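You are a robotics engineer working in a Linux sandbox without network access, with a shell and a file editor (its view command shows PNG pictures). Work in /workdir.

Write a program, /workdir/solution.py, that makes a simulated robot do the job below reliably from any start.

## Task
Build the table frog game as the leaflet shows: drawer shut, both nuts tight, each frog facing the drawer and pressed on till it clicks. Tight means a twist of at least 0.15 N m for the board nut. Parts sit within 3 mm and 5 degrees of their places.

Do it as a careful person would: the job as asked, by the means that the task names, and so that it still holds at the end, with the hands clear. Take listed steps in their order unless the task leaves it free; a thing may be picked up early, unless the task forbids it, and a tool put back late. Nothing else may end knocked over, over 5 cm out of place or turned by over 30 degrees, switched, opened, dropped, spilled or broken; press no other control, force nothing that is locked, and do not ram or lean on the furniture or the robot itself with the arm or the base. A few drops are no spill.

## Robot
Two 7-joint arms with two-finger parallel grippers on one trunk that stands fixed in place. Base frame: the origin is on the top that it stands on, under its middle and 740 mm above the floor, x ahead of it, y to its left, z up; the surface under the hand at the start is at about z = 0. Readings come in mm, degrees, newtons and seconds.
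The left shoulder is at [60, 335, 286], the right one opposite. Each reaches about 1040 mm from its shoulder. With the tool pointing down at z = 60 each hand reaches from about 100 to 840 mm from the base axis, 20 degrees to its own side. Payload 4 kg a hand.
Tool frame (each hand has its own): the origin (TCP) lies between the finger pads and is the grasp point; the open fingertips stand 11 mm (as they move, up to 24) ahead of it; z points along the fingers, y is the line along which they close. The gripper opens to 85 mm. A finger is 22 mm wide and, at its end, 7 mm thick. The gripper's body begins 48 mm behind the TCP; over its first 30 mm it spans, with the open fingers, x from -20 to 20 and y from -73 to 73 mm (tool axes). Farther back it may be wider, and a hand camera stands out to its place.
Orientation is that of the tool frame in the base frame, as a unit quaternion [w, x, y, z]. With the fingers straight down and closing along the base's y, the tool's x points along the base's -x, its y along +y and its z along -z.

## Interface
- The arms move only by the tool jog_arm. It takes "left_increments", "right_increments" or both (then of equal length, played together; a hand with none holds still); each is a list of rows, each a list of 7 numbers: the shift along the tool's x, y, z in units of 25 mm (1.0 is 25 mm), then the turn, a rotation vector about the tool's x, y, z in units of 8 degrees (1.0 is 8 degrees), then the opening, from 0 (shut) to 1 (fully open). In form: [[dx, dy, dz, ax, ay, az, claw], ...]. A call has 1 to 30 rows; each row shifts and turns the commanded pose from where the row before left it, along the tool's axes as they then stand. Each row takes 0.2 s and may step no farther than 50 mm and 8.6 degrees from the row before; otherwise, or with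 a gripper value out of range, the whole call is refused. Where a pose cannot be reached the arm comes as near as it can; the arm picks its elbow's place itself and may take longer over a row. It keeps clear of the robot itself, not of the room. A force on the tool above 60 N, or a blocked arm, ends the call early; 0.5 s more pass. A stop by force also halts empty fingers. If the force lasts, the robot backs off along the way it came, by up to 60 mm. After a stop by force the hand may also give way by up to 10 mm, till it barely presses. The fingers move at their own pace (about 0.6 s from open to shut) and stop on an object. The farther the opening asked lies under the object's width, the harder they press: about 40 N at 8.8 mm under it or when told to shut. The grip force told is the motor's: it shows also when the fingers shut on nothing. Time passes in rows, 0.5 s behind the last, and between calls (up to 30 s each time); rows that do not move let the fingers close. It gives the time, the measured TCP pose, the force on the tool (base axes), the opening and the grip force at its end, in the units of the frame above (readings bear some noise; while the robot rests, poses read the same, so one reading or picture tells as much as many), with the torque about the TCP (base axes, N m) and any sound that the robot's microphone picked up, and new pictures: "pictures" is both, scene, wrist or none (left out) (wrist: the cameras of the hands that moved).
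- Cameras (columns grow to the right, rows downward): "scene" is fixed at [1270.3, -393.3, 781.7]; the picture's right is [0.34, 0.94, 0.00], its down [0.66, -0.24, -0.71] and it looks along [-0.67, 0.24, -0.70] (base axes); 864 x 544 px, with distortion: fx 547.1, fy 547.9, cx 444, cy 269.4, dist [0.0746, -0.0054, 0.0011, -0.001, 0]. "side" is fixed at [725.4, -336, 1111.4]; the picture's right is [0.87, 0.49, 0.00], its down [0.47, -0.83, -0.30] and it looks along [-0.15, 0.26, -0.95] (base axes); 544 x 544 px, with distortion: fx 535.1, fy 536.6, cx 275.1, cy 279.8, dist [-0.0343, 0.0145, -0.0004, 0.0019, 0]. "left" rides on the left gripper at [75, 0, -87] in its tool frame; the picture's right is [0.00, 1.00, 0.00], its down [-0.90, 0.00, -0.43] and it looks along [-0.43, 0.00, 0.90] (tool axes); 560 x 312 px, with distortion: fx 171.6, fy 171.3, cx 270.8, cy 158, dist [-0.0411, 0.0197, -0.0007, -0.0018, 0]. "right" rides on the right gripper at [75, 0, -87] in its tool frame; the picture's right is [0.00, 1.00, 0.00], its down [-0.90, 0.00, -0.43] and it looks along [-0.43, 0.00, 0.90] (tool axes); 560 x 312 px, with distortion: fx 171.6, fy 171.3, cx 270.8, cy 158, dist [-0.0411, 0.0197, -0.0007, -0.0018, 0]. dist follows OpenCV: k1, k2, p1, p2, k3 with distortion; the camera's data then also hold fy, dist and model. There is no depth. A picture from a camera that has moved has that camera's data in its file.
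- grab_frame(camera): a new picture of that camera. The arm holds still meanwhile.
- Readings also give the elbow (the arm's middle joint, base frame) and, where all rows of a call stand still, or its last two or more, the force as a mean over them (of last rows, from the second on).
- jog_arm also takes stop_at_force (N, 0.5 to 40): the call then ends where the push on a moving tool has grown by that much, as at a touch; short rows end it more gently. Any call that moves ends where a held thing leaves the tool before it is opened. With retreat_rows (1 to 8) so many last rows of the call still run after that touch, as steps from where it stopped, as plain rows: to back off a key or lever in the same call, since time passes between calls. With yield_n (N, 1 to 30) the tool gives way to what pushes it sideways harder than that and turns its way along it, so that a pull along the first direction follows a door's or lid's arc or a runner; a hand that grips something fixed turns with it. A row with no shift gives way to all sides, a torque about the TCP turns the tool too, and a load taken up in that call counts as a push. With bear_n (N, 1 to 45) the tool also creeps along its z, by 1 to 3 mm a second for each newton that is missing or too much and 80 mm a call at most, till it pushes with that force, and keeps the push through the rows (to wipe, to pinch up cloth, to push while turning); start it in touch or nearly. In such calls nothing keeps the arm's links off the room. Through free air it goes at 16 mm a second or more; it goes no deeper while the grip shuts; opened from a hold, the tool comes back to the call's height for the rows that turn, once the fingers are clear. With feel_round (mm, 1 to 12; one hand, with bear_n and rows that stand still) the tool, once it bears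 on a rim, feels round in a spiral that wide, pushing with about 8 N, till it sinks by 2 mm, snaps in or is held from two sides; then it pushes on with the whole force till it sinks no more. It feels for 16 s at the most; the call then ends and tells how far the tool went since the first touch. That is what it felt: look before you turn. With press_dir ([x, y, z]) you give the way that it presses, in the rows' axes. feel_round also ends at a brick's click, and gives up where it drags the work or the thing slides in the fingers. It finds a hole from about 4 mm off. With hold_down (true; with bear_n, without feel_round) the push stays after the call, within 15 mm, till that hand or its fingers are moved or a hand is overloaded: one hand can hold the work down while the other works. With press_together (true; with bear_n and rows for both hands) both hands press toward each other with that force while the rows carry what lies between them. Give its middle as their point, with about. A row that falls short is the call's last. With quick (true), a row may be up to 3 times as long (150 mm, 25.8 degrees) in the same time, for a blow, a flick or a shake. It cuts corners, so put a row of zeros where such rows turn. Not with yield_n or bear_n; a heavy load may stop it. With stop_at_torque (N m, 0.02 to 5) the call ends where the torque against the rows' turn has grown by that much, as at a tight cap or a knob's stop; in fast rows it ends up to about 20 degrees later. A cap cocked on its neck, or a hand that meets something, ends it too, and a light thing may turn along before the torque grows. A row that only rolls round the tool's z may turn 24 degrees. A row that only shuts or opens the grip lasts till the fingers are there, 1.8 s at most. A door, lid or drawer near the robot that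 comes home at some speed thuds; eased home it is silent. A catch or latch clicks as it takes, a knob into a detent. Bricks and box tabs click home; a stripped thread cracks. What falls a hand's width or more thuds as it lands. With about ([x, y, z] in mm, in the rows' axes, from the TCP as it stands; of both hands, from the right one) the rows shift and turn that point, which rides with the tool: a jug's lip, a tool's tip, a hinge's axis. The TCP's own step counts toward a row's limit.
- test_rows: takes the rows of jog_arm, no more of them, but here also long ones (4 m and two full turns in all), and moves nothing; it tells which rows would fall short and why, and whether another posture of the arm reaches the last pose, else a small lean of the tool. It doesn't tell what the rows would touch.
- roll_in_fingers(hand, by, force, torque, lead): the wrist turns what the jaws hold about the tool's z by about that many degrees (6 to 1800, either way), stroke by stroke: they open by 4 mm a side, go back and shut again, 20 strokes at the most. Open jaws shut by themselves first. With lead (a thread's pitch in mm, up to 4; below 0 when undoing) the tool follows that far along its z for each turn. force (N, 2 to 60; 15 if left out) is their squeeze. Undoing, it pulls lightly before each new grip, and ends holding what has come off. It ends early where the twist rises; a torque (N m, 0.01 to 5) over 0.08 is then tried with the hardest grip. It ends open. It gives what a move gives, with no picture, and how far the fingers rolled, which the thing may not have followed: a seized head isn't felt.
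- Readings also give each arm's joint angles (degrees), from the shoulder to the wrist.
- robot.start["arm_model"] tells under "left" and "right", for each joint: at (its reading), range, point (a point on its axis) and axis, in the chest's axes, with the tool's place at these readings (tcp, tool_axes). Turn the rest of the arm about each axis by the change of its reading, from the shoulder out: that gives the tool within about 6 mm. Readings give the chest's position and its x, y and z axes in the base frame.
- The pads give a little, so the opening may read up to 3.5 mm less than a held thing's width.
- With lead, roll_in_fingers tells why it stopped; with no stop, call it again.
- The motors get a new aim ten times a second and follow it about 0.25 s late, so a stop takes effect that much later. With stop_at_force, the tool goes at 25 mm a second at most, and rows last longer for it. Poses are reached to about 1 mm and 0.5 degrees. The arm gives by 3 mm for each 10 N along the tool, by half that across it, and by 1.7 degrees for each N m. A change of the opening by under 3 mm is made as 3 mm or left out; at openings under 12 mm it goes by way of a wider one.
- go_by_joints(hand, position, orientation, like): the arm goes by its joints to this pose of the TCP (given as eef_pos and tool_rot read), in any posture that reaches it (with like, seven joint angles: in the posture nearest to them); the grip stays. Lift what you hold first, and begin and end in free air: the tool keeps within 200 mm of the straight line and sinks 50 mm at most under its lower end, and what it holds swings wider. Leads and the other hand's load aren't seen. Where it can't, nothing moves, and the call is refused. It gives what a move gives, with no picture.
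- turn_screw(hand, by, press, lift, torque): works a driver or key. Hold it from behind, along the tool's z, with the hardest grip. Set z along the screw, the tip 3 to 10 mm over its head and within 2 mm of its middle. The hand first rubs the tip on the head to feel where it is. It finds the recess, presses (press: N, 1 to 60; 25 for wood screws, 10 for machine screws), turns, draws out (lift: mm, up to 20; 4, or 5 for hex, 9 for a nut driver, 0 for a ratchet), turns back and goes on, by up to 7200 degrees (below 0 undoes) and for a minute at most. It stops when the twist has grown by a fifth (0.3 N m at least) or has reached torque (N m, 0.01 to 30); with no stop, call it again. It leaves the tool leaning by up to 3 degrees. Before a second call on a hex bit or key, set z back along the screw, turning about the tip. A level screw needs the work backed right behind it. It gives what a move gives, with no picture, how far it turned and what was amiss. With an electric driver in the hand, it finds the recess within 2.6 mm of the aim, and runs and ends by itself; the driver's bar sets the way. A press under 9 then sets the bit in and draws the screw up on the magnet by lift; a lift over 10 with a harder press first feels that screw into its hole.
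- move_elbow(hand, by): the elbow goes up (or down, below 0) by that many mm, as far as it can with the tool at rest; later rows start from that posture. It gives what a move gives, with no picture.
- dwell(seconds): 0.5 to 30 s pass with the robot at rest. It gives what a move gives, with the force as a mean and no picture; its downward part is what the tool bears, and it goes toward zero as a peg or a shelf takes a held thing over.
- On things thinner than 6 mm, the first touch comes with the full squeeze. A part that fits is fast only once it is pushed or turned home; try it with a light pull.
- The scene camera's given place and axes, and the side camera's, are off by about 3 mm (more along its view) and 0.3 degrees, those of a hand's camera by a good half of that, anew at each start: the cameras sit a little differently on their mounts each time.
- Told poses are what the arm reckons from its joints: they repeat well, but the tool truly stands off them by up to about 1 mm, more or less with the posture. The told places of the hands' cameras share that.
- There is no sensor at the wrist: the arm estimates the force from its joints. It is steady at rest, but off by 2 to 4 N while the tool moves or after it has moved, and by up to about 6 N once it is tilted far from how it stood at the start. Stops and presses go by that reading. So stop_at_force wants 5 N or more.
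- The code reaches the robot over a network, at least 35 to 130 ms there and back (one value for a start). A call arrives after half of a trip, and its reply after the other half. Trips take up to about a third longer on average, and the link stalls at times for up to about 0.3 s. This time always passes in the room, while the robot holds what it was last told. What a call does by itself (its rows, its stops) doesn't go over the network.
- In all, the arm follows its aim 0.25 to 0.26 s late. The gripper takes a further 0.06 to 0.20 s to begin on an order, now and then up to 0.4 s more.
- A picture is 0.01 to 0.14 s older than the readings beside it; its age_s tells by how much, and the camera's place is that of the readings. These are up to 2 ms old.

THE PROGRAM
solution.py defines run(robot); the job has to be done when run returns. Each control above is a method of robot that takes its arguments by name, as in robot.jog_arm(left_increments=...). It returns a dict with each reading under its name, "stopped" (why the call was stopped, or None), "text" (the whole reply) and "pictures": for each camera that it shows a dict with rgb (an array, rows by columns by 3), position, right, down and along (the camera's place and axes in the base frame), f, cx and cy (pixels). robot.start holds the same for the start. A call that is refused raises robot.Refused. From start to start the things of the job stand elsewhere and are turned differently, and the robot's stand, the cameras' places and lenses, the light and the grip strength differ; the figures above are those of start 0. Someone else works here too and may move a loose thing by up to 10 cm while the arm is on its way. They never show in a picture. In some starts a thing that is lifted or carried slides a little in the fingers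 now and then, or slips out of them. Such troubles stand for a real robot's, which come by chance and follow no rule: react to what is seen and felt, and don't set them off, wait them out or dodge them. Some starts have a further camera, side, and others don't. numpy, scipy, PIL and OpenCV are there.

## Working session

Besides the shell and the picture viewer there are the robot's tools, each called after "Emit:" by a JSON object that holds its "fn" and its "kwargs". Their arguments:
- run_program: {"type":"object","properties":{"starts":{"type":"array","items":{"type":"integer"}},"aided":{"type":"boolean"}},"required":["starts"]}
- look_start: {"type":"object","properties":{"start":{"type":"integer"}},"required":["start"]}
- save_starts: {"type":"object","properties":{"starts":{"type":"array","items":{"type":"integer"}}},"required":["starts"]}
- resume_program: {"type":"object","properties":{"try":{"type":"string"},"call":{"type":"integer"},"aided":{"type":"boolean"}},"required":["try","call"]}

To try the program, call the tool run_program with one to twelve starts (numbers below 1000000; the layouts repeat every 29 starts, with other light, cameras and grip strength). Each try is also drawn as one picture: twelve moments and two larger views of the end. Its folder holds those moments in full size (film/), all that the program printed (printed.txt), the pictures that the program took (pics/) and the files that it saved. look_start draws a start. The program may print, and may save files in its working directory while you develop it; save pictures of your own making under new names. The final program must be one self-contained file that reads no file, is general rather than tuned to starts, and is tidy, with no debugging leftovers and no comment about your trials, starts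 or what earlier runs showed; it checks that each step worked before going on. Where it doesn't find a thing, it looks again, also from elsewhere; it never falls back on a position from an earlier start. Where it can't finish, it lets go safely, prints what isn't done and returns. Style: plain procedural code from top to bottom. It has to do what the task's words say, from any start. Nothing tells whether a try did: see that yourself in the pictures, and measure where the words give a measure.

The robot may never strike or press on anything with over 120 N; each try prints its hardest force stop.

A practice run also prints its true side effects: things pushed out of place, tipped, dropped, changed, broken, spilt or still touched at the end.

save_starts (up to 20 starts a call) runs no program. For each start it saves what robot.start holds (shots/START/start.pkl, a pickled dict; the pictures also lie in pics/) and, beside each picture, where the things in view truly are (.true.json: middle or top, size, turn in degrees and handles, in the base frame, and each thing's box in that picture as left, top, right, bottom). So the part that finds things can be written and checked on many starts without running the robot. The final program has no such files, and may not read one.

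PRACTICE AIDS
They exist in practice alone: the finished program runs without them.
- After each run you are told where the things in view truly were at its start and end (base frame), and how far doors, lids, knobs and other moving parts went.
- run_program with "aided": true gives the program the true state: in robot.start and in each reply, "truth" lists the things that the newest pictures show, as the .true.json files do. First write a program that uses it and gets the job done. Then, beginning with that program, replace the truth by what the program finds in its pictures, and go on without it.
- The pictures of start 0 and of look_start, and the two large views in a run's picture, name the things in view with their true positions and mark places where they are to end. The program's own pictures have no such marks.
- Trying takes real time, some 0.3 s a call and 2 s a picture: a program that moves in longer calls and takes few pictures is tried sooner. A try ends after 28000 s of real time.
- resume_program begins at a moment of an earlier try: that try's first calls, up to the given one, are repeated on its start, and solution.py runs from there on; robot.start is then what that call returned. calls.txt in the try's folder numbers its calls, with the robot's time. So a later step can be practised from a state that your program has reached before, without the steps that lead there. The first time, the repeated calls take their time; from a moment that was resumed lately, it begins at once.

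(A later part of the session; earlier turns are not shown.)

```bash
cd /workdir && cat dev/h_find.py
```

```text
# ---------------------------------------------------------------- finding things by their colours

MIDDLE = np.array([450.0, 0.0, 0.0])  # of what the arms can reach
AWAY = shift(0, 0, -5000)  # the pose of a thing that has not been found


def colours_in(view):
    """Each pixel's colour, judged against the table's grey."""
    if "colours" not in view:
        table = np.mgrid[0:900:12, -350:350:12, 0:1].reshape(3, -1).T.astype(float)
        table = table[in_picture(view, *project(view, table))]
        table = table[~hidden(view["pose"][:3, 3], table, view["screens"] + thing_blocks(), 5)]
        seen = sample(view["soft"], project(view, table)[0]) if len(table) > 50 else view["soft"].reshape(-1, 3)
        plain = (np.ptp(seen, axis=1) < 0.38 * seen.max(1)) & (seen.max(1) > 30)
        grey = np.median(seen[plain], 0) if plain.any() else 128
        hue, saturation, value = cv2.split(cv2.cvtColor(np.float32(view["soft"] / grey), cv2.COLOR_RGB2HSV))
        by_hue = np.array([RED, BROWN, WOOD, BRASS, UNKNOWN, GREEN, UNKNOWN, BLUE, UNKNOWN, RED])
        colours = by_hue[np.digitize(hue, [9.5, 21.5, 31, 60, 95, 180, 195, 265, 335])]
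        plain = saturation < np.where(colours >= GREEN, 0.17, 0.24)
        colours[plain] = np.where(value > 1.3, WHITE, GREY)[plain]
        colours[value < np.where(plain, 0.3, 0.14)] = UNKNOWN
        view["colours"] = colours
    return view["colours"]


def colours_at(view, points, screens, only=np.arange(9) > 0):
    """The colours seen toward these points; unknown where something known stands before them."""
    pixels, depth = project(view, points)
    inside = in_picture(view, pixels, depth)
    colours = np.zeros(len(points), int)
    colours[inside] = colours_in(view)[tuple(np.round(pixels[inside]).astype(int).T[::-1])]
    ask = np.flatnonzero(only[colours])
    colours[ask[hidden(view["pose"][:3, 3], points[ask], view["screens"] + screens, 3)]] = UNKNOWN
    return colours, inside


def level_grid(centre, cell, count):
    """A square of count by count points round the centre, at its height."""
    steps = (np.arange(count) - count // 2) * cell
    return np.stack(np.meshgrid(steps, steps, [0], indexing="ij"), -1).reshape(-1, 3) + centre


def likely_spots(views, skin, main, cell, centre, radius, screens, count):
    """The centre, and where within the radius round it the pictures agree in showing the main colour amid grey."""
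    cell = max(1.5 * cell, radius / 130)
    size = 2 * int(radius / cell) + 1
    grid = level_grid([*centre[:2], np.median(skin[skin[:, 3] == main, 2])], cell, size)
    colours, inside = map(np.array, zip(*(colours_at(view, grid, screens, EVIDENCE[main] > 0.5) for view in views)))
    votes, grey = ((seen.sum(0) / (inside.sum(0) + 0.3 * len(views))).reshape(size, size) ** 2
                   for seen in (EVIDENCE[main][colours] > 0.5, colours == GREY))
    width = skin[:, :2].std(0).mean() / cell
    votes = ndimage.gaussian_filter(votes, width) - ndimage.gaussian_filter(votes, 2.5 * width)
    votes *= 0.02 + ndimage.gaussian_filter(grey, 2.5 * width)
    peaks = np.flatnonzero((votes == ndimage.maximum_filter(votes, int(3 * width) + 2)) & (votes > 1e-4))
    spots, middle = list(grid[peaks[np.argsort(-votes.ravel()[peaks])[:count]]]), grid[len(grid) // 2]
    return spots + [middle] * all(np.linalg.norm(spot - middle) > 3 * cell for spot in spots)


def best_views(views, spot, cell, screens):
    """The few views that show the spot largest, most from above and least hidden."""
    near = level_grid(spot, 4 * cell, 5)
    worth = [np.mean(colours_at(view, near, screens)[0] != UNKNOWN) ** 2 * view["K"][0, 0] ** 0.7
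             * (view["pose"][2, 3] - spot[2]) / np.sum((view["pose"][:3, 3] - spot) ** 2) for view in views]
    return [views[i] for i in np.argsort(worth)[::-1][:3] if worth[i] >= 0.4 * max(worth)]


def match(view, skin, cell, spot, yaws, screens):
    """How well the view shows the skin, for each turn and each shift on a grid round the spot: 1 at best."""
    size = 64
    eye = view["pose"][:3, 3] - spot
    seen = colours_at(view, level_grid(spot, cell, size), screens)[0].reshape(size, size)
    scale = eye[2] / np.maximum(eye[2] - (skin[:, 2] - spot[2]), 20)
    spots = np.exp(1j * np.radians(yaws))[:, None] * (skin[:, 0] + 1j * skin[:, 1])
    cast = (complex(*eye[:2]) * (1 - scale) + spots * scale) / cell
    rows, columns = (np.clip(np.round(c).astype(int) + size // 2, 0, size - 1) for c in (cast.real, cast.imag))
    drawn = np.zeros((len(yaws), size, size), np.uint8)
    drawn[np.arange(len(yaws))[:, None], rows, columns] = skin[:, 3]
    own = np.unique(drawn)[1:]
    around = ndimage.maximum_filter(drawn > 0, (1, 5, 5)) & (drawn == 0)
    pairs = [(drawn == c, EVIDENCE[c][seen]) for c in own]
    pairs += [(around, -0.5 * (seen > GREY) - 0.5 * (EVIDENCE[own].max(0)[seen] > 0.5))]
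    total = sum(np.conj(fft.rfft2(np.float32(a))) * fft.rfft2(np.float32(b)) for a, b in pairs)
    return fft.fftshift(fft.irfft2(total), (1, 2))[:, 20:45, 20:45] / (drawn > 0).sum((1, 2))[:, None, None]


def shape_of(name):
    """The model of a thing together with all that it bears."""
    parts = [(inv(pose_of(name)) @ pose_of(n), kind_of(n)) for n in S["things"] if rides(n, name)]
    return {**kind_of(name), "blocks": blocks_on(name),
            "skin": np.concatenate([moved_skin(T, p["skin"]) for T, p in parts]),
            "outline": np.concatenate([moved_outline(T, p["outline"]) for T, p in parts])}


def on_table(part, T):
    """The nearest pose in which the part rests on the table."""
    rest = max(part["rests"], key=lambda rest: rest[2, :3] @ T[2, :3])
    frame = T @ inv(rest)
    return flat(*frame[:2, 3], yaw_of(frame)) @ rest


def settled(part, T):
    """The pose in which the part rests on the table if T is near one, else T itself."""
    far, angle = gap(T @ shift(*part["middle"]), on_table(part, T) @ shift(*part["middle"]))
    return on_table(part, T) if far < 4 and angle < (5 if part["cell"] > 3 else 14) else T


def refine(views, part, T, spreads, screens, windows=(8, 5, 3, 2, 1.5), axes=np.eye(4)):
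    """Fits a pose by shifts and turns along these axes; returns it and the share of the outline that is found."""
    middle = shift(*apply(T, part["middle"]) - axes[:3, 3]) @ axes
    rest = inv(middle) @ T
    shots = [(view, part, lambda x: middle @ nudge(x) @ rest, screens) for view in views]
    x, share = fit_outline(shots, spreads, windows)
    return middle @ nudge(x) @ rest, share


def refine_on_table(views, part, T, screens, windows=(8, 5, 3, 2, 1.5)):
    T = on_table(part, T)
    rocking = 0.15 if T[2, 2] > 0.9 else 2.5
    return refine(views, part, T, [6, 6, 0.6, rocking, rocking, 6 if part["symmetry"] > 10 else 0.01], screens, windows)


def best_fit(fit, T, step, enough, swivel=6):
    """Starts a fit from T, then from a step to each side of it, as it may have caught on a neighbouring edge."""
    best = fit(T)
    for aside in np.concatenate([np.diag([step, step, swivel]), -np.diag([step, step, swivel])]):
        if best[1] < enough:
            best = max(best, fit(T @ flat(*aside)), key=lambda result: result[1])
    return best


def search(name, views, centre, radius, count):
    """For the likeliest spots round the centre: how well the thing fits there, and in which pose; the best first."""
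    part, screens = shape_of(name), thing_blocks(name)
    cell, skin, yaws = part["cell"], part["skin"], np.arange(0, part["symmetry"], 10.0)
    middle = skin[skin[:, 3] == part["colour"], :3].mean(0)
    rests = [shift(*-apply(rest, middle) * [1, 1, 0]) @ rest for rest in part["rests"]]
    results = []
    if not views:
        return results
    for spot in likely_spots(views, moved_skin(rests[-1], skin), part["colour"], cell, centre, radius, screens, count):
        best, matches, fits = best_views(views, spot, cell, screens), [], []
        for rest in rests:
            lying = moved_skin(rest, skin)
            lying = lying[np.argsort(lying[:, 2])]
            scores = np.mean([match(view, lying, cell, spot, yaws, screens) for view in best], 0)
            tops = scores.max((1, 2))
            for i in np.flatnonzero((tops >= np.roll(tops, 1)) & (tops >= np.roll(tops, -1))):
                offset = (np.array(np.unravel_index(scores[i].argmax(), scores[i].shape)) - 12) * cell
                matches.append((float(tops[i]), flat(*spot[:2] + offset, yaws[i]) @ rest))
        matches.sort(key=lambda m: -m[0])
        for score, T in matches[:5]:
            if score > max(0.05, matches[0][0] - 0.2):
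                T, share = refine_on_table(best, part, T, screens, (5, 3, 2, 1.5))
                fits.append((0.5 * score + share, T, score))
        for _, T, score in sorted(fits, key=lambda f: -f[0])[:1]:
            T, share = best_fit(lambda T: refine_on_table(best, part, T, screens), T, cell, 0.75 if cell > 3 else 0)
            results.append((0.5 * score + share, T, share))
    return sorted(results, key=lambda f: -f[0])


def novelty(view, name, points):
    """Toward each point: how much the colour seen speaks for a thing, and how far the sight is free (1: to the point).

    A colour that the known thing behind it would show as well counts for nothing."""
    eye, others = view["pose"][:3, 3], [n for n in S["things"] if not rides(n, name)]
    free = np.array([sight(eye, eye + 3 * (points - eye), blocks, 0.5)
                     for blocks in [view["screens"]] + [placed(pose_of(n), kind_of(n)["blocks"]) for n in others]])
    palettes = np.array([np.ones(9)] + [kind_of(n)["palette"] for n in others])
    seen = colours_at(view, points, [], np.zeros(9, bool))[0]
    explained = (free.min(0) < 1) & (palettes[free.argmin(0), seen] >= 0.4)
    return np.where(kind_of(name)["palette"][seen] == 1, ~explained, -0.7) * (seen != UNKNOWN), 3 * free.min(0)


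def cover(sheets, skin, cell, spot, turns, middles):
    """For each pose of the skin about the spot: the worth of all that it covers in the sheets, and that per cell."""
    points = np.float32(skin @ turns.as_matrix().transpose(0, 2, 1) + middles[:, None])
    gain, area = -0.5 * np.sum(points[..., 2] < -1 - spot[2], 1), 1
    for axes, distance, worth, free in sheets:
        local = points @ np.float32(axes)
        depth = 1 + local[..., 2] / distance
        index = np.clip(local[..., :2] / (cell * depth[..., None]) + 32.5, 0, 63).astype(int) @ [64, 1]
        covered = np.zeros((len(points), 64 * 64 + 1), np.float32)
        np.put_along_axis(covered, np.where(depth < free[index] + 0.01, index, -1), 1, 1)
        gain, area = gain + covered[:, :-1] @ worth, area + covered[:, :-1].sum(1)
    return gain, gain / area


def climb(name, views, spot):
    """Poses near the spot that have climbed, by random steps, to cover a thing's colours in all views."""
    part, sheets = kind_of(name), []
    skin = RANDOM.permutation(part["skin"][:, :3])[:1200] - part["middle"]
    span = np.linalg.norm(skin, axis=1).max()
    for view in views:
        eye = view["pose"][:3, 3]
        frame = rod(eye, 2 * spot - eye, 0)[0]
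        worth, free = novelty(view, name, apply(frame, level_grid((0, 0, 0), span / 15, 64)))
        sheets.append((frame[:3, :3], np.linalg.norm(eye - spot), worth, free))
    turns, middles = Rotation.from_quat(RANDOM.normal(size=(600, 4))), RANDOM.normal(0, span / 6, (600, 3))
    gains = np.full(600, -np.inf)
    for step in np.geomspace(0.35, 0.04, 100):
        spin, slide = RANDOM.normal(0, step, (2, len(gains), 3)) * RANDOM.random((2, len(gains), 1))
        tried = Rotation.from_rotvec(spin) * turns, middles + slide * span / 2
        gain = cover(sheets, skin, span / 15, spot, *tried)[0]
        better, gains = (gain > gains)[:, None], np.maximum(gain, gains)
        keep = np.argsort(-gains)[:max(60, int(0.95 * len(gains)))]
        turns = Rotation.from_quat(np.where(better, tried[0].as_quat(), turns.as_quat())[keep])
        middles, gains = np.where(better, tried[1], middles)[keep], gains[keep]
    scores = cover(sheets, skin, span / 15, spot, turns, middles)[1]
    return [(score, nudge([*middle, *vector]) @ shift(*-part["middle"]))
            for score, middle, vector in zip(scores, middles + spot, turns.as_rotvec(degrees=True))]


def search_aloft(name, views, centre, radius):
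    """Like search, for a thing that may lie at any height and slant, as on top of others."""
    if len(views) < 2:
        return []
    part, screens = shape_of(name), thing_blocks(name)
    span = np.linalg.norm(part["skin"][:, :3] - part["middle"], axis=1).max()
    grids = np.array([level_grid([*centre[:2], z], radius / 32, 64) for z in np.arange(3, 140, radius / 32)])
    votes = np.array([sum(worth * (free > 1) for worth, free in (novelty(view, name, grid) for view in views))
                      for grid in grids])
    votes = np.maximum(votes - 1, 0).reshape(-1, 64, 64)
    votes = ndimage.gaussian_filter(votes, 8 * span / radius, mode="constant").ravel()
    spots, results, least = grids.reshape(-1, 3), [], 0.2 * votes.max()

    def fit(score, T):
        T, share = refine(views, part, T, [4, 4, 4, 6, 6, 6], screens, (5, 3, 2, 1.5))
        under = min(clearance(T, part["blocks"], screens)[0], apply(T, part["skin"][:, :3])[:, 2].min())
        borne = -4 - 2 * part["cell"] < under < 6
        return (0.5 * score + share + 0.08 * (part["cell"] > 5 and T[2, 2] > 0.9)) * borne, T, share, score

    while votes.max() > least and len(results) < 3:
        spot, starts = spots[votes.argmax()], []
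        votes[np.linalg.norm(spots - spot, axis=1) < 1.5 * span] = 0
        for score, T in climb(name, views, spot):
            if len(starts) < 12 and all(far > span / 8 or angle > 15 for far, angle in (
                    gap(T @ flip, start) for _, start in starts for flip in part["flips"])):
                starts.append((score, T))
        fits = sorted((fit(*start) for start in starts), key=lambda f: -f[0])
        changes = [turn("z", yaw) for yaw in range(30, 360, 30)] if part["round"] else [
            shift(*part["middle"]) @ turn(axis, 180) @ shift(*-part["middle"]) for axis in "xyz"]
        fits += [fit(score, T @ change) for _, T, _, score in fits[:2] for change in changes]
        for _ in range(16):
            _, T, _, score = max(fits, key=lambda f: f[0])
            change = shift(*part["middle"]) @ nudge(RANDOM.normal(0, 2.5, 6)) @ shift(*-part["middle"])
            fits.append(fit(score, T @ change))
        merit, T, share, _ = max(fits, key=lambda f: f[0])
        results.append((merit, max((T @ flip for flip in part["flips"]), key=lambda T: T[2, 2]), share))
    return sorted(results, key=lambda f: -f[0])


def by_paint(views, name, T):
    """The backboard has the same shape in four poses: takes the one that its paint shows, if it shows another."""
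    part, screens = kind_of(name), thing_blocks(name)

    def shown(T):
        scores = [0]
        for view in views:
            side = unit(apply(inv(T), view["pose"][:3, 3]) - part["middle"])[1]
            face = part["skin"][part["skin"][:, 1] * np.sign(side) > 3]
            seen = colours_at(view, apply(T, face[:, :3]), screens)[0]
            scores.append(EVIDENCE[face[:, 3].astype(int), seen].mean() * (abs(side) > 0.3))
        return sum(scores)

    if name != "backboard":
        return T
    return max((T @ flip for flip in part["flips"]), key=lambda U: shown(U) + 0.1 * np.allclose(U, T))


def sure(name):
    """The merit from which a thing counts as found: less if it bears others, which hide its colours."""
    return 0.7 if any(thing["on"] == name for thing in S["things"].values()) else 0.82


def find_in(views, name, centre, radius):
    """Looks for a thing in these pictures and, once the hands may go low, makes sure of it from close by."""
    part = kind_of(name)
    put(name, AWAY)
    for merit, T, _ in search(name, views, centre, radius, 6)[:4]:
        DBG('  far', name, '%.2f' % merit, P(T))
        if S["ground"] is TABLE:
            middle, distance = apply(T, part["middle"]), 180 + 10 * part["cell"]
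            close = [view for view in views if np.linalg.norm(apply(view["pose"], (0, 0, distance)) - middle) < 80]
            if len(close) < 2:
                put(name, T)
                close = views_round(middle, 2, distance)
                views += close
                put(name, AWAY)
            merit, T, _ = (search(name, close, middle, 110, 3) + [(0, T, 0)])[0]
            DBG('  near', name, '%.2f' % merit, P(T))
            if 0.55 < merit < sure(name) and "table" in S:
                merit, T, _ = (search_aloft(name, close, middle, 50 + 12 * part["cell"]) + [(0, T, 0)])[0]
                merit -= 0.1
                DBG('  aloft', name, '%.2f' % merit, P(T))
        if merit > (sure(name) if S["ground"] is TABLE else 0.58):
            put(name, by_paint(views, name, T))
            return True
    return False


def find_near(name, centre):
    """Looks closely for a thing round this spot, on the table and on top of other things."""
    def best(views, centre, radius):
        found = [(merit + 0.08, T, share) for merit, T, share in search(name, views, centre, radius, 3)]
        found = sorted(found + search_aloft(name, views, centre, radius), key=lambda f: -f[0])
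        DBG('  best', name, [('%.2f %.2f' % (m, s), P(T)) for m, T, s in found[:3]], ERR(name, found[0][1]) if found else '')
        return found

    part = kind_of(name)
    put(name, AWAY)
    wide = views_round(np.array([*centre[:2], 40]), 3, 290)
    for merit, T, _ in best(wide, centre, 170)[:2]:
        if merit > 0.55:
            middle = apply(T, part["middle"])
            put(name, T)
            close = views_round(middle, 3, 160 + 14 * part["cell"])
            put(name, AWAY)
            for merit, T, _ in best(close, middle, 50 + 12 * part["cell"])[:1]:
                if merit > sure(name) + 0.1:
                    put(name, by_paint(wide + close, name, T))
                    return True
    return False


def find_leaflet(views):
    """Puts the leaflet where its print is seen best, and tells whether its outline lies there too."""
    part, size = KINDS["leaflet"], 128
    cell, skin = part["cell"], part["skin"]
    seen = {z: np.array([colours_at(view, level_grid(MIDDLE + z * UP, cell, size), [])[0] for view in views])
            for z in set(skin[:, 2])}
    layers = [(EVIDENCE[int(c)][seen[z]].sum(0) / (np.sum(seen[z] > 0, 0) + 1.5)).reshape(size, size)
              for z, c in skin[:, 2:]]
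    yaws = np.arange(0, 360, 4)
    steps = [np.round(apply(turn("z", yaw), skin[:, :3])[:, :2] / cell).astype(int) for yaw in yaws]
    scores = np.array([sum(np.roll(layer, -step, (0, 1)) for layer, step in zip(layers, row)) for row in steps])
    i, *place = np.unravel_index(scores.argmax(), scores.shape)
    T = flat(*MIDDLE[:2] + (np.array(place) - size // 2) * cell, yaws[i])
    T, share = refine_on_table(views, part, T, [], (12, 8, 5, 3, 2))
    DBG('  leaflet %.1f %.2f' % (scores.max(), share), P(T))
    put("leaflet", T)
    return share > 0.3


def find(name, views):
    """Looks for a thing all over the table: in these pictures first, then in new ones from elsewhere."""
    for aside in (0, 50, -50, 100):
        if aside or not views:
            views[:] = overview(aside)
        found = find_leaflet(views) if name == "leaflet" else find_in(views, name, MIDDLE, 750)
        if found:
            return
    raise Stuck(f"the {name} isn't to be seen")


def find_again(name):
    """Looks for a thing that isn't where it was: round its last place, on what could bear it, then everywhere."""
    spots = [apply(pose_of(name), kind_of(name)["middle"])] if is_found(name) else []
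    spots += [pose_of(bearer)[:3, 3] for bearer in ("cabinet", "holder") if bearer != name]
    if not find_near(name, spots[0]):
        if not find_in(overview(), name, MIDDLE, 750) and not any(find_near(name, spot) for spot in spots):
            find(name, [])


def calibrate(hand):
    """Finds how a hand's camera sits on its mount, from pictures of the cabinet from four sides."""
    def fit(T):
        shots = [(view, KINDS["cabinet"], lambda x, eye=view["pose"]: eye @ nudge(x[:6]) @ inv(eye) @ T @ flat(*x[6:]),
                  thing_blocks("cabinet")) for view in views]
        x, share = fit_outline(shots, [2, 2, 3, 0.25, 0.25, 0.25, 8, 8, 3], (10, 6, 4, 3, 2, 1.5))
        return (inv(nudge(x[:6])), T @ flat(*x[6:])), share

    for _ in range(3):
        views = views_round(apply(pose_of("cabinet"), (0, 0, 50)), 4, 230, hand)
        (mount, T), share = best_fit(fit, pose_of("cabinet"), 8, 0.8)
        DBG('  mount', hand, D(mount), P(T), '%.2f' % share)
        if share > 0.65:
            S["mount"][hand] = mount
            put("cabinet", T)
            return
        for _, T, _ in search("cabinet", views[-1:], pose_of("cabinet")[:3, 3], 200, 1):
            put("cabinet", T)
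    raise Trouble("the cabinet isn't to be seen clearly")


def known_table():
    """The outline round all things and the arms' feet: the table is sure to reach that far."""
    points = [apply(pose_of(name), kind_of(name)["skin"][:, :3]) for name in S["things"]]
    points += [ring(*column(hand)[0][:3, 3], 50)[:, :3] for hand in HANDS]
    return cv2.convexHull(np.float32(np.concatenate(points)[:, :2]))


def survey():
    """Finds every thing on the table, and how the cameras sit on the hands."""
    large = ("leaflet", "cabinet", "holder", "drawer", "board")
    small = ("wheel", "big frog", "small frog 1", "small frog 2", "nut 1", "nut 2")
    for name in large + small:
        S["things"][name] = {"kind": name.rstrip(" 12"), "on": None, "pose": AWAY}
    for name, y in (("divider 1", -50), ("divider 2", 0), ("backboard", 50)):
        S["things"][name] = {"kind": name.rstrip(" 12"), "on": "holder", "pose": shift(0, y, 10)}
    for hand in HANDS:
        glide(hand, raised(tool(hand), max(0, 340 - tool(hand)[2, 3])), pace=40)
    S["ground"], views = UNSEEN, []
    for name in large:
        find(name, views)
    S["ground"] = TABLE
    for hand in HANDS[::-1]:
        calibrate(hand)
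    for name in small:
        find(name, views)
    S["table"] = known_table()
    return True
```

```bash
cd /workdir && cat dev/c_parts.py dev/d_edges.py
```

```text
# ---------------------------------------------------------------- the parts
# Each has its origin in the middle of its foot, x along its width and its front toward -y.

SIDES = (-1, 1)


def grips(point, width, closing, leans, gape=16.0, roll=0.0, cost=0.0, final=True):
    """Grips with the pads' ends round a point, closing along the part's y turned by closing degrees."""
    return [{"pose": shift(*point) @ turn("z", closing) @ turn("y", roll) @ turn("z", half) @ DOWN @ turn("y", lean)
             @ shift(0, 0, 9 - fingertip(width)), "width": width, "gape": min(85, width + gape), "final": final,
             "slant": np.eye(4), "tipped": np.eye(4), "cost": cost + 0.1 * abs(lean) + 0.004 * lean ** 2}
            for half in (0, 180) for lean in leans]


def turned(T, ways):
    return [{**grip, "pose": T @ grip["pose"]} for grip in ways]


def model(outline, blocks, skin, cell, rolls=(0,), ends=(0,), **more):
    """A part's edges, solids and coloured surface; cell is the grain with which it is searched for.

    It has the same shape when it is rolled about its x, or turned about its z, by any of these angles."""
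    skin = np.concatenate(skin)
    middle, colours = (skin[:, :3].min(0) + skin[:, :3].max(0)) / 2, skin[:, 3].astype(int)
    return {"outline": np.concatenate(outline), "blocks": blocks, "skin": skin, "cell": cell, "middle": middle,
            "colour": np.bincount(colours, np.where(colours == BROWN, 1e-3, 1)).argmax(),
            "palette": EVIDENCE[np.unique(colours)].max(0),
            "flips": [shift(*middle) @ turn("z", end) @ turn("x", roll) @ shift(*-middle) for end in ends
                      for roll in rolls],
            "rests": [np.eye(4)], "symmetry": 360, "round": False, **more}


def cabinet_model():
    outline = [line((-95, -75, 62), (95, -75, 62)), line((-81, -63, 62), (81, -63, 62)), loop(-95, 95, 51, 75, 80),
               line((-81, -75, 52), (81, -75, 52)), line((-81, -63, 52), (81, -63, 52)),
               line((-95, -75, 12), (95, -75, 12)),
               loop(-90.6, 90.6, 58.5, 67.5, 80), loop(-95, 95, -75, 75, 0, 8), uprights(-95, 95, -75, 75, 0, 62)]
    blocks = [block(-95, 95, -75, -63, 52, 62), block(-95, 95, 51, 75, 0, 80), block(-95, 95, -75, 75, 0, 12)]
    for s in SIDES:
        outline += [line((95 * s, -75, 62), (95 * s, 51, 62)), line((81 * s, -63, 62), (81 * s, 51, 62)),
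                    line((81 * s, -75, 12), (81 * s, -75, 52)), line((81 * s, -75, 12), (81 * s, 51, 12), pitch=8),
                    line((88 * s, -42, 63), (88 * s, -42, 75), 3, 3), line((95 * s, 51, 62), (95 * s, 51, 80))]
        blocks += [block(81 * s, 95 * s, -75, 75, 0, 62), block(85.5 * s, 90.5 * s, -44.5, -39.5, 62, 76)]
    skin = [coat(GREEN, blocks, 4.5), coat(BROWN, [block(-78, 78, -72, 48, 12.1, 12.1)], 3)]
    return model(outline, blocks, skin, 8, grips=grips((0, 63, 60), 24, 0, (0, -15, 15, -30, 30)))


def drawer_model():
    outline = [cage(-88, 88, -58, -50, 0, 38), line((-80, 76, 36), (80, 76, 36)),
               line((-80, 76, 0), (80, 76, 0), pitch=8),
               loop(-73.4, 73.4, -35.3, 69.3, 36), line((0, -76, 19), (0, -66, 19), 8.7, 3)]
    blocks = [block(-88, 88, -58, -50, 0, 38), block(-80, 80, -50, -35.3, 0, 36), block(-80, 80, 69.3, 76, 0, 36),
              block(-80, 80, -50, 76, 0, 5), block(-8, 8, -76, -58, 11, 27)]
    leans = (0, -20, 20, -35, 35, -50, 50)
    held = []
    for s in SIDES:
        outline += [line((80 * s, -50, 36), (80 * s, 76, 36)), line((80 * s, 76, 0), (80 * s, 76, 36)),
                    line((80 * s, -50, 0), (80 * s, 76, 0), pitch=8)]
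        outline += [loop(a * s, b * s, c, d, 34, 3) for a, b in ((18.5, 22.6), (29.5, 33.5))
                    for c, d in ((-35.3, -29.3), (63.3, 69.3))]
        blocks += [block(73.4 * s, 80 * s, -50, 76, 0, 36)]
        held += grips((26 * s, -43.65, 26), 28.7, 0, leans, 8)
        held += grips((26 * s, 69.65, 23), 12.7, 0, leans, cost=2, final=False)
        for y in (0, 30):
            held += grips((76.7 * s, y, 23), 6.6, 90, leans, 20, cost=2 + y / 10, final=False)
    return model(outline, blocks, [coat(RED, blocks[:1], 3), coat(WOOD, blocks[1:], 4)], 7, grips=held)


def board_model():
    outline = [cage(-95, 95, -62.5, 62.5, 0, 8), ring(0, -27.5, 8, 17), ring(0, -27.5, 8, 12.5)]
    outline += [line((x, 32.5, 9), (x, 32.5, 14), 3, 2) for x in (-60, 0, 60)]
    blocks = [block(-95, 95, -62.5, 62.5, 0, 8)] + [block(x - 2.5, x + 2.5, 30, 35, 8, 15) for x in (-60, 0, 60)]
    held = grips((0, -27.5, 23), 52, 90, (0, -15, 15, -30, 30, -42, 42))
    for s in SIDES:
        outline += [ring(88 * s, -29.5, 8, 3.5, 12), ring(52 * s, -23.5, 8, 15), ring(52 * s, -23.5, 8, 10.5),
                    loop(18 * s, 26 * s, -39.5, -32.3, 37), loop(18 * s, 26 * s, -22.7, -15.5, 37),
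                    uprights(18 * s, 26 * s, -39.5, -15.5, 8, 37)]
        blocks += [block(18 * s, 26 * s, -39.5, -15.5, 8, 37)]
        held += grips((22 * s, -27.5, 23), 24, 0, (0, -15, 15, -30, 30), cost=20, final=False)
    skin = [coat(WHITE, blocks[:1], 3.5), coat(BLUE, blocks[4:], 3)]
    skin += [coat_round(BROWN, egg(x, y, 8.1, r, r, 0.05), 2, True)
             for x, y, r in ((0, -27.5, 17), (52, -23.5, 15), (-52, -23.5, 15))]
    return model(outline, blocks, skin, 6, grips=held)


def holder_model():
    rails = [(y + s * half, y + s * (half + 6)) for y, half in ((-50, 3.5), (0, 3.5), (50, 4.7)) for s in SIDES]
    blocks = [block(-60, 60, -70, 70, 0, 10)] + [block(-60, 60, *rail, 10, 22) for rail in rails]
    outline = [cage(-60, 60, -70, 70, 0, 10)] + [loop(-60, 60, *rail, 22, 6) for rail in rails]
    return model(outline, blocks, [coat(BROWN, blocks, 3.5)], 6)


def plate(half, thick, height):
    """The outline of an upright plate; its short edges, which tell most when it is held, have many points."""
    ends = [line((half * s, -1.4, z), (half * s, 1.4, z), pitch=0.25) for s in SIDES for z in (0, height)]
    return [cage(-half, half, -thick / 2, thick / 2, 0, height, 3)] + ends


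def divider_model():
    """Beside the backboard the hand comes down at a slant, and rights itself partly before it shuts."""
    narrow = grips((0, 0, 23.5), 6, 0, (0,), 10, cost=20) + grips((0, 0, 26), 6, 0, (-15, 15), 10, cost=24)
    held = [{**grip, "slant": inv(grip["pose"]) @ shift(0, 0, 26) @ turn("x", roll) @ shift(0, 0, -23) @ grip["pose"]}
            for grip in narrow for roll in (-14, 14)]
    held += grips((0, 0, 23), 6, 0, (0,), 12) + grips((0, 0, 26), 6, 0, (-15, 15, -25, 25), 12, cost=4)
    rests = [np.eye(4)]
    for s in SIDES:
        rests += [shift(0, 0, 3) @ turn("x", 90 * s) @ shift(0, 0, -15.5)]
        held += grips((24 * s, 0, 23), 6, 0, (0,), 12, cost=60)
        for roll in (25, 55, 90, 125):
            held += grips((42 * s, 0, 24 - roll / 11), 6, 0, (0,), 12, roll * s, 10, False)
        for x in (-38, -19, 0, 19, 38):  # by its edges, when it lies on a face
            held += turned(inv(rests[-1]), grips((x, 0, 9.7), 31, 0, (0,), 12, 0, 10, False))
            held += turned(inv(rests[-1]), grips((x, 0, 13.6), 31, 0, (-25, 25), 12, 0, 15, False))
    blocks = [block(-51.5, 51.5, -3, 3, 0, 31)]
    skin = [coat(BRASS, blocks, 2)]
    return model(plate(51.5, 6, 31), blocks, skin, 4, (0, 180), (0, 180), symmetry=180, rests=rests, grips=held)


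def backboard_model():
    """It is held off its middle, so that the hand's camera sees down along one end."""
    blocks = [block(-90, 90, -4, 4, 0, 128)]
    held = [grip for s in SIDES for grip in grips((30 * s, 0, 105), 8, 0, (0, -15, 15, -30, 30))
            if apply(grip["pose"], (75, 0, -87))[0] * s > 96]
    rests = [np.eye(4)]
    for s in SIDES:
        rests += [shift(0, 0, 4) @ turn("x", 90 * s) @ shift(0, 0, -64)]
        rim_spots = [(x, 64 + 50 * s, 90 - 90 * s) for x in (-70, -35, 0, 35, 70)]
        for x, z, roll in rim_spots + [(76 * s, z, 90 * s) for z in (20, 64, 108)]:
            held += grips((x, 0, z), 8, 0, (0, -30, 30), 16, roll, 10, False)
    skin = coat(BLUE, blocks, 3)
    x, y, z = skin[:, :3].T
    paint = {RED: np.abs(z - 108) < 16, GREEN: np.abs(z - 36) < 10, BRASS: np.hypot(x / 2 - 20, z - 77) < 8}
    for colour, spot in paint.items():
        skin[spot & (y < -3) & (np.abs(x) < 82), 3] = colour
    return model(plate(90, 8, 128), blocks, [skin], 7, (0, 180), (0, 180), rests=rests, grips=held)


def spun(degrees):
    """A turn of the wheel about its axle."""
    return shift(0, 0, 12.7) @ turn("x", degrees) @ shift(0, 0, -12.7)


def wheel_model():
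    """The wheel lies on two of its four blades."""
    blades = [shift(0, 0, 12.7) @ turn("x", angle) for angle in (45, 135)]
    outline = [moved_outline(T, cage(-16.5, 16.5, -16, 16, -2, 2, 3)) for T in blades]
    outline += [line((17 * s, 0, 12.7), (28 * s, 0, 12.7), 3, 2) for s in SIDES]
    outline += [moved_outline(shift(0, 0, 12.7) @ turn("y", 90 * s), ring(0, 0, 29, 3, 10, (-1, 0))) for s in SIDES]
    blocks = [b for T in blades for b in placed(T, [block(-16.5, 16.5, -16, 16, -2, 2)])]
    blocks += [block(-29, 29, -2.5, 2.5, 10.2, 15.2)]
    held = grips((0, 0, 11.5), 25.4, 0, (0,)) + grips((0, 0, 15), 58, 90, (-15, 15, -30, 30), cost=8)
    held += grips((0, 0, 15.5), 25.4, 0, (-20, 20, -35, 35, -50, 50), final=False)
    held += grips((0, 0, 16), 58, 90, (-45, 45), cost=8, final=False)
    skin = [coat(RED, blocks[:2], 1.2)]
    return model(outline, blocks, skin, 2, (0, 90, 180, 270), (0, 180), symmetry=180, grips=held)


def nut_model():
    """A disc on a narrower collar."""
    outline = [ring(0, 0, z, 12.8, 24, side) for z, side in ((13, (0, 1)), (4, (1, 0)), (4, (0, -1)))]
    outline += [ring(0, 0, 13, 3, 12, (0, 1)), ring(0, 0, 0, 3, 12, (0, -1)), ring(0, 0, 0, 7, 20, (0, -1)),
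                ring(0, 0, 13, 12.8, 12, (1, 0)), line((0, 0, 5), (0, 0, 12), 12.8, 2)]
    disc = egg(0, 0, 8.5, 12.8, 12.8, 4.5)
    held = []
    for closing in range(0, 180, 30):
        held += grips((0, 0, 11), 25.5, closing, (0,)) + grips((0, 0, 2.5), 25.5, closing, (0,), roll=180, final=False)
        for z, lean in ((14, 20), (15, 35), (16, 50), (10, 70), (9, 110), (2, 135), (1, 160)):
            held += grips((0, 0, z), 25.5, closing, (-lean, lean), cost=-0.003 * lean ** 2 * (lean > 50), final=False)
    skin = [coat_round(BRASS, shape, 0.9, True) for shape in (disc, egg(0, 0, 2, 7, 7, 2))]
    rests = [np.eye(4), shift(0, 0, 13) @ turn("x", 180)]
    return model(outline, [block(-9, 9, -9, 9, 4, 9, 4)], skin, 2, symmetry=10, eggs=[disc], rests=rests, grips=held)


def frog_model(radius):
    """On its round foot: the tongue, the body and both jaws, then haunches, eyes, pupils and forelegs."""
    eggs = [egg(0, -11, 26.1, 12.2, 8.1, 6.6), egg(0, 4.1, 12.5, 18, 18.4, 16.1), egg(0, -11.8, 19, 16.2, 14.6, 4.6),
            egg(0, -6.1, 33.7, 16.4, 15.9, 5.5, -35.3)]
    for s in SIDES:
        eggs += [egg(16.2 * s, 6, 7.1, 4.6, 11.5, 8.2), egg(9.7 * s, -3.4, 38.8, 4.5, 4.5, 4.5),
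                 egg(10.9 * s, -7.4, 41.1, 2, 2, 2), egg(10.8 * s, -12, 7.8, 3.7, 3.7, 8.9)]
    scale = radius / 23
    eggs = [egg(0, 0, 6, radius, radius, 6)] + [egg(0, 0, 12, scale, scale, scale) @ e for e in eggs]
    outline = [ring(0, 0, z, radius, 32, side) for z, side in ((0, (1, 0)), (0, (0, -1)), (12, (1, 0)), (12, (0, 1)))]
    outline += [line((0, 0, 1), (0, 0, 11), radius, 2), ring(0, 0, 0, 3.2, 10, (0, -1))]
    side = 0.55 * radius
    blocks = [block(-side, side, -side, side, 0.45 * radius, 0.45 * radius, 0.45 * radius),
              block(-9 * scale, 9 * scale, -17 * scale, 12 * scale, 12, 12 + 35 * scale, 9 * scale)]
    skin = [coat_round(RED if i == 1 else BRASS, e, 1.3 * scale, i == 0) for i, e in enumerate(eggs)]
    held = [grip for closing in (90, 75, 105)
            for grip in grips((0, 0, 11.5), 2 * radius, closing, (0,), 9, cost=abs(closing - 90) / 3)]
    held += grips((0, 0, 14), 2 * radius, 90, (-15, 15, -28, 28), 9, cost=5)
    for grip in held:
        grip["cost"] += 15 * (grip["pose"][1, 0] > 0)  # its turn shows best from the front
    rests = [np.eye(4)]
    lying = [(side * s, tilt, up) for side, tilt, up in ((52, 91, 0), (145, 97, 0), (127, 117.6, 3.3), (105, 102.3, 0))
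             for s in SIDES]
    for side, tilt, up in [(0, 85, 0), (180, 93, 0)] + lying:  # the side that is up, the tilt, the rim's height
        height = radius * np.sin(np.radians(tilt)) + max(0, 0.21 * (tilt - 90)) + up * scale
        rests += [shift(0, 0, height) @ turn("x", tilt) @ turn("z", side)]
        # It is stood up by its foot, and let go while it still leans on this edge.
        edge = turn("z", 90 - side) @ shift(-radius)
        for out, z, roll, lean in ((3, 9.5, 68, 30), (3, 9, 78, 26), (3, 8, 102, 0), (3, 8, 124, 0), (4, 6, 145, 0)):
            ways = grips(apply(edge, (radius + out, 0, z)), 2 * radius, 90 - side, (0,), 18, roll, final=False)
            held += [{**grip, "tipped": edge @ turn("y", -lean) @ inv(edge)} for grip in ways]
    presses = grips((0, 0, 23), 36 * scale, 90, (0, -12, 12), 16)
    return model(outline, blocks, skin, 2.7 * scale, eggs=eggs, round=True, rests=rests, grips=held, presses=presses)


def leaflet_model():
    """A card that leans back over its foot; its print is a grid of pictures."""
    sheet = shift(0, -96, 2) @ turn("x", -30)
    pictures = [(x, 0, z) for x in (-154, -51, 51, 154) for z in (129, 219)] + [(-103, 0, 49), (103, 0, 49)]
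    paper = [(x, 0, z) for x in (-198, -103, 0, 103, 198) for z in (85, 129, 174, 219, 260)]
    paper += [(x, 0, 49) for x in (-180, -35, 35, 180)]
    return model([moved_outline(sheet @ turn("x", 90), loop(-210, 210, 0, 304, 0, 8))],
                placed(sheet, [block(-210, 210, 0, 2, 0, 304)]) + [block(-210, 210, -96, 97, 0, 3)],
                [painted(PRINT, apply(sheet, pictures * 2)), painted(PAPER, apply(sheet, paper))], 12)


KINDS = {"cabinet": cabinet_model(), "drawer": drawer_model(), "board": board_model(), "holder": holder_model(),
         "divider": divider_model(), "backboard": backboard_model(), "wheel": wheel_model(), "nut": nut_model(),
         "big frog": frog_model(23), "small frog": frog_model(16), "leaflet": leaflet_model()}


# ---------------------------------------------------------------- pictures and outlines

def project(view, points):
    """Pixels and depths of points given in the base frame."""
    p = (points - view["pose"][:3, 3]) @ view["pose"][:3, :3]
    depth = p[..., 2]
    x, y = p[..., 0] / np.maximum(depth, 1), p[..., 1] / np.maximum(depth, 1)
    k1, k2, p1, p2, k3 = view["dist"]
    r2 = np.minimum(x * x + y * y, 6.0)
    k = 1 + r2 * (k1 + r2 * (k2 + r2 * k3))
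    u = x * k + 2 * p1 * x * y + p2 * (r2 + 2 * x * x)
    v = y * k + p1 * (r2 + 2 * y * y) + 2 * p2 * x * y
    K = view["K"]
    return np.stack([K[0, 0] * u + K[0, 2], K[1, 1] * v + K[1, 2]], -1), depth


def in_picture(view, pixels, depth, border=2):
    rows, columns = view["rgb"].shape[:2]
    return ((depth > 20) & (pixels[..., 0] > border) & (pixels[..., 0] < columns - 1 - border)
            & (pixels[..., 1] > border) & (pixels[..., 1] < rows - 1 - border))


def sample(image, pixels):
    grid = np.reshape(pixels, (pixels.shape[0], -1, 2)).astype(np.float32)
    values = cv2.remap(image, grid, None, cv2.INTER_LINEAR, borderMode=cv2.BORDER_REPLICATE)
    return values.reshape(pixels.shape[:-1] + image.shape[2:])


def sight(eye, points, blocks, grow=-0.3):
    """How much of the way from the eye to each point is free of the blocks: 1 for all of it."""
    free = np.ones(len(points))
    if not len(blocks) or not len(points):
        return free
    frames, half, radius = map(np.array, zip(*blocks))
    half = half + radius[:, None] + grow
    centres, rays = frames[:, :3, 3] - eye, points - eye
    along = np.clip(rays @ centres.T / np.sum(rays ** 2, 1)[:, None], 0, 1)
    apart = np.sum(centres ** 2, 1) - 2 * along * (rays @ centres.T) + along ** 2 * np.sum(rays ** 2, 1)[:, None]
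    p, b = np.nonzero(apart < np.sum(half ** 2, 1))
    start = np.einsum("bi,bij->bj", -centres, frames[:, :3, :3])[b]
    way = np.einsum("pi,pij->pj", rays[p], frames[b, :3, :3]) + 1e-7
    first, second = (-half[b] - start) / way, (half[b] - start) / way
    near, far = np.minimum(first, second).max(1), np.maximum(first, second).min(1)
    np.minimum.at(free, p, np.where((near < far) & (far > 0), near, 1))
    return free


def hidden(eye, points, blocks, grow=-0.3):
    """Which of the points lie behind one of the blocks, seen from the eye."""
    return sight(eye, points, blocks, grow) < 1


def rim(shape, eye):
    """Outline rows round an ellipsoid (the unit ball's image under a 4 x 4 map) as the eye sees it."""
    eye = apply(inv(shape), eye)
    u = unit(np.cross(eye, [0.3, 0.5, 0.81]))
    circle = ring(0, 0, 0, 1, int(8 + np.linalg.norm(shape[:3, :3])))[:, :6].reshape(-1, 2, 3)[..., :2]
    circle = circle @ [u, np.cross(unit(eye), u)]
    points = apply(shape, eye / (eye @ eye) + circle[:, 0] * np.sqrt(max(0, 1 - 1 / (eye @ eye))))
    return np.column_stack([points, unit(circle[:, 1] @ shape[:3, :3].T), np.zeros((len(points), 4))])


def behind_eggs(eye, points, eggs):
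    covered = np.zeros(len(points), bool)
    for back in map(inv, eggs):
        start, way = apply(back, eye), (points - eye) @ back[:3, :3].T
        nearest = np.minimum(-(way @ start) / np.sum(way ** 2, 1), 1)
        covered |= np.linalg.norm(start + nearest[:, None] * way, axis=1) < 0.98
    return covered


def visible_outline(view, part, T, screens=()):
    """The outline's points that the view shows, with their directions, in the part's own frame."""
    eye = apply(inv(T), view["pose"][:3, 3])
    rows = np.concatenate([part["outline"]] + [rim(shape, eye) for shape in part.get("eggs", [])[1:]])
    points, along, facing, radius = np.split(rows, [3, 6, 9], 1)
    points = points + radius * unit(np.cross(along, points - eye))
    seen = (np.sum(facing * (eye - points), 1) >= 0) & in_picture(view, *project(view, apply(T, points)), 4)
    if "eggs" in part:
        seen[seen] = ~behind_eggs(eye, points[seen], part["eggs"])
    else:
        seen[seen] = ~hidden(eye, points[seen], part["blocks"])
    seen[seen] = ~hidden(view["pose"][:3, 3], apply(T, points[seen]), view["screens"] + list(screens), 1.5)
    return points[seen], along[seen]


def find_edges(view, points, along, window):
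    """For outline points: the picture's normal, the nearby edge's pixel and that edge's contrast."""
    pixels = project(view, points)[0]
    tangent = unit(project(view, points + along)[0] - pixels)
    normal = tangent[:, ::-1] * [1, -1]
    steps = np.arange(-window - 1, window + 1.01, 0.5)
    grid = (pixels[:, None, None] + steps[:, None, None] * normal[:, None, None]
            + np.array([-1.2, 0, 1.2])[:, None] * tangent[:, None, None])
    profile = sample(view["soft"], grid).mean(2)
    slope = np.linalg.norm(profile[:, 2:] - profile[:, :-2], axis=2)
    before, middle, after = slope[:, :-2], slope[:, 1:-1], slope[:, 2:]
    contrast = middle / (profile[:, 2:-2].max(2) + 40)
    peaks = (middle >= before) & (middle > after)
    score = peaks * np.sqrt(np.minimum(contrast, 0.3)) * np.exp(-(steps[2:-2] / window) ** 2 * 0.7)
    best = np.arange(len(points)), score.argmax(1)
    bow = np.maximum(2 * middle - before - after, 1e-6)
    offset = steps[2:-2][best[1]] + 0.25 * np.clip((after - before) / bow, -1, 1)[best]
    return normal, pixels + offset[:, None] * normal, (contrast * peaks)[best]


def fit_outline(shots, spreads, windows=(8, 5, 3, 2, 1.5)):
    """Fits numbers, each expected to be 0 give or take its spread, so that outlines lie on edges.

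    A shot is (view, part, place, screens); place(numbers) is the part's pose. Returns the numbers and the
    share of the visible outline that lies on an edge; it is low too if the edges that run one way are missing."""
    spreads = np.array(spreads, float)
    x = np.zeros(len(spreads))
    share = 0.0
    for i, window in enumerate(np.repeat(windows, 2)):
        if i % 2 == 0:
            outlines = [visible_outline(view, part, place(x), screens) for view, part, place, screens in shots]
        rows, misses, weights, ways = [], [], [], []
        for (view, _, place, _), (points, along) in zip(shots, outlines):
            if len(points) < 4:
                continue
            T = place(x)
            normal, target, contrast = find_edges(view, apply(T, points), along @ T[:3, :3].T, window)
            pixels = project(view, apply(T, points))[0]
            moved = [project(view, apply(place(x + 0.05 * e), points))[0] for e in np.eye(len(x))]
            rows.append(np.sum((np.array(moved) - pixels) * normal, 2).T / 0.05)
            misses.append(np.sum((target - pixels) * normal, 1))
            weights.append(np.clip((contrast - 0.03) / 0.07, 0, 1))
            ways.append(np.abs(along).argmax(1))
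        if sum(map(len, misses)) < 12:
            return x, 0.0
        J, miss, weight, way = map(np.concatenate, (rows, misses, weights, ways))
        step = np.zeros(len(x))
        for width in (0.6 * window, 0.4 * window, 0.3 * window, 0.3 * window):
            w = weight / (1 + ((miss - J @ step) / width) ** 2) ** 2 / max(width, 0.5) ** 2 * 0.2
            step = np.linalg.solve(J.T @ (J * w[:, None]) + np.diag(spreads ** -2), J.T @ (w * miss) - x / spreads ** 2)
        x = x + step
        found = (np.abs(miss - J @ step) < 0.8) & (weight > 0.3)
        share = min([found.mean()] + [found[way == i].mean() + 0.2 for i in (0, 1) if np.sum(way == i) >= 8])
    return x, share
```

```bash
cd /workdir && cat tools/clean_lib.py; cat /tmp/n1.py; ls; ls tries 2>/dev/null | tail -30
```

```text
exec(open('/workdir/tools/lib.py').read())
def CV(run,n,opening=85):
    """a view from a clean run's saved picture"""
    f=glob.glob(rundir(run)+'/pics/%03d_*.json'%n)[0]; cam=os.path.basename(f)[:-5].split('_')[1]; j=json.load(open(f))
    j['rgb']=cv2.imread(f[:-5]+'.png')[...,::-1].copy()
    if cam in HANDS:
        P_=shift(*j['position']); P_[:3,:3]=Rotation.from_matrix(np.column_stack([j['right'],j['down'],j['along']])).as_matrix(); T=P_@inv(MOUNT)
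        x,y,z,w=Rotation.from_matrix(T[:3,:3]).as_quat()
        S['now'].update({cam+'_eef_pos':T[:3,3],cam+'_tool_rot':[w,x,y,z],cam+'_gripper_width':opening})
    return make_view(cam,j)
def setup(things):
    class R: pass
    r=R(); r.start=pickle.load(open(sorted(glob.glob('/workdir/shots/*/start.pkl'))[0],'rb')); begin(r); S['now']=dict(r.start); S['log']=False
    for h in HANDS: S['now'][h+'_joint angles']=postures_for(h,[[parking_spot(h,*PARKING[0])]],[TABLE])[0][0]
    for n,(T,on) in things.items(): S['things'][n]={'kind':n.rstrip(' 12'),'on':on,'pose':T}
def recalibrate(run,hand,calls):
    global views_round
    vs=[CV(run,c) for c in calls]; old=views_round; views_round=lambda *a:vs; calibrate(hand); views_round=old
exec(open('/workdir/tools/clean_lib.py').read())
R='31_60'
setup({'cabinet':(flat(474,35,180),None),'holder':(flat(675,-52,-11),None),'leaflet':(flat(518,271,10),None),'backboard':(shift(0,50,10),'holder')})
recalibrate(R,'right',[27,30,33,36]); recalibrate(R,'left',[41,44,47,50])
put('cabinet',flat(400,-2.5,0))
for n in ('drawer','board'): S['things'][n]={'kind':n,'on':'cabinet','pose':PLACES[n][1]}
locate([CV(R,396)],'board')
CV(R,409,24.5)
g=KINDS['nut']['grips'][0]
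S['things']['nut 1']={'kind':'nut','on':'left','pose':inv(g['pose']),'grip':g}
see_held([CV(R,409,24.5)],'left')
ims=[]
for c,sl in ((411,3),(413,1),(415,1),(417,1),(420,1)):
    v=CV(R,c,24.5); look=lambda cam:v
    look_at_work('left','board',sl); print(c,P(tool('left')),'nut vs home',D(inv(pose_of('board')@shift(-88,-29.5,8))@pose_of('nut 1')),P(pose_of('cabinet')))
    ims.append(draw(v,[(KINDS['nut'],pose_of('nut 1')),(shape_of('cabinet'),pose_of('cabinet'))],3)[150:750,450:1100])
put('nut 1',raised(home_of('nut 1'),6),'cabinet')
vs=[CV(R,425),CV(R,428)]
for some in (vs,vs,vs[:1],vs[1:]):
    try: locate(some,'nut 1')
    except Trouble as t: print(t)
mont(ims[:4],2,1)
bak
dev
pics
runs
shots
solution.py
start0
tools
v
```

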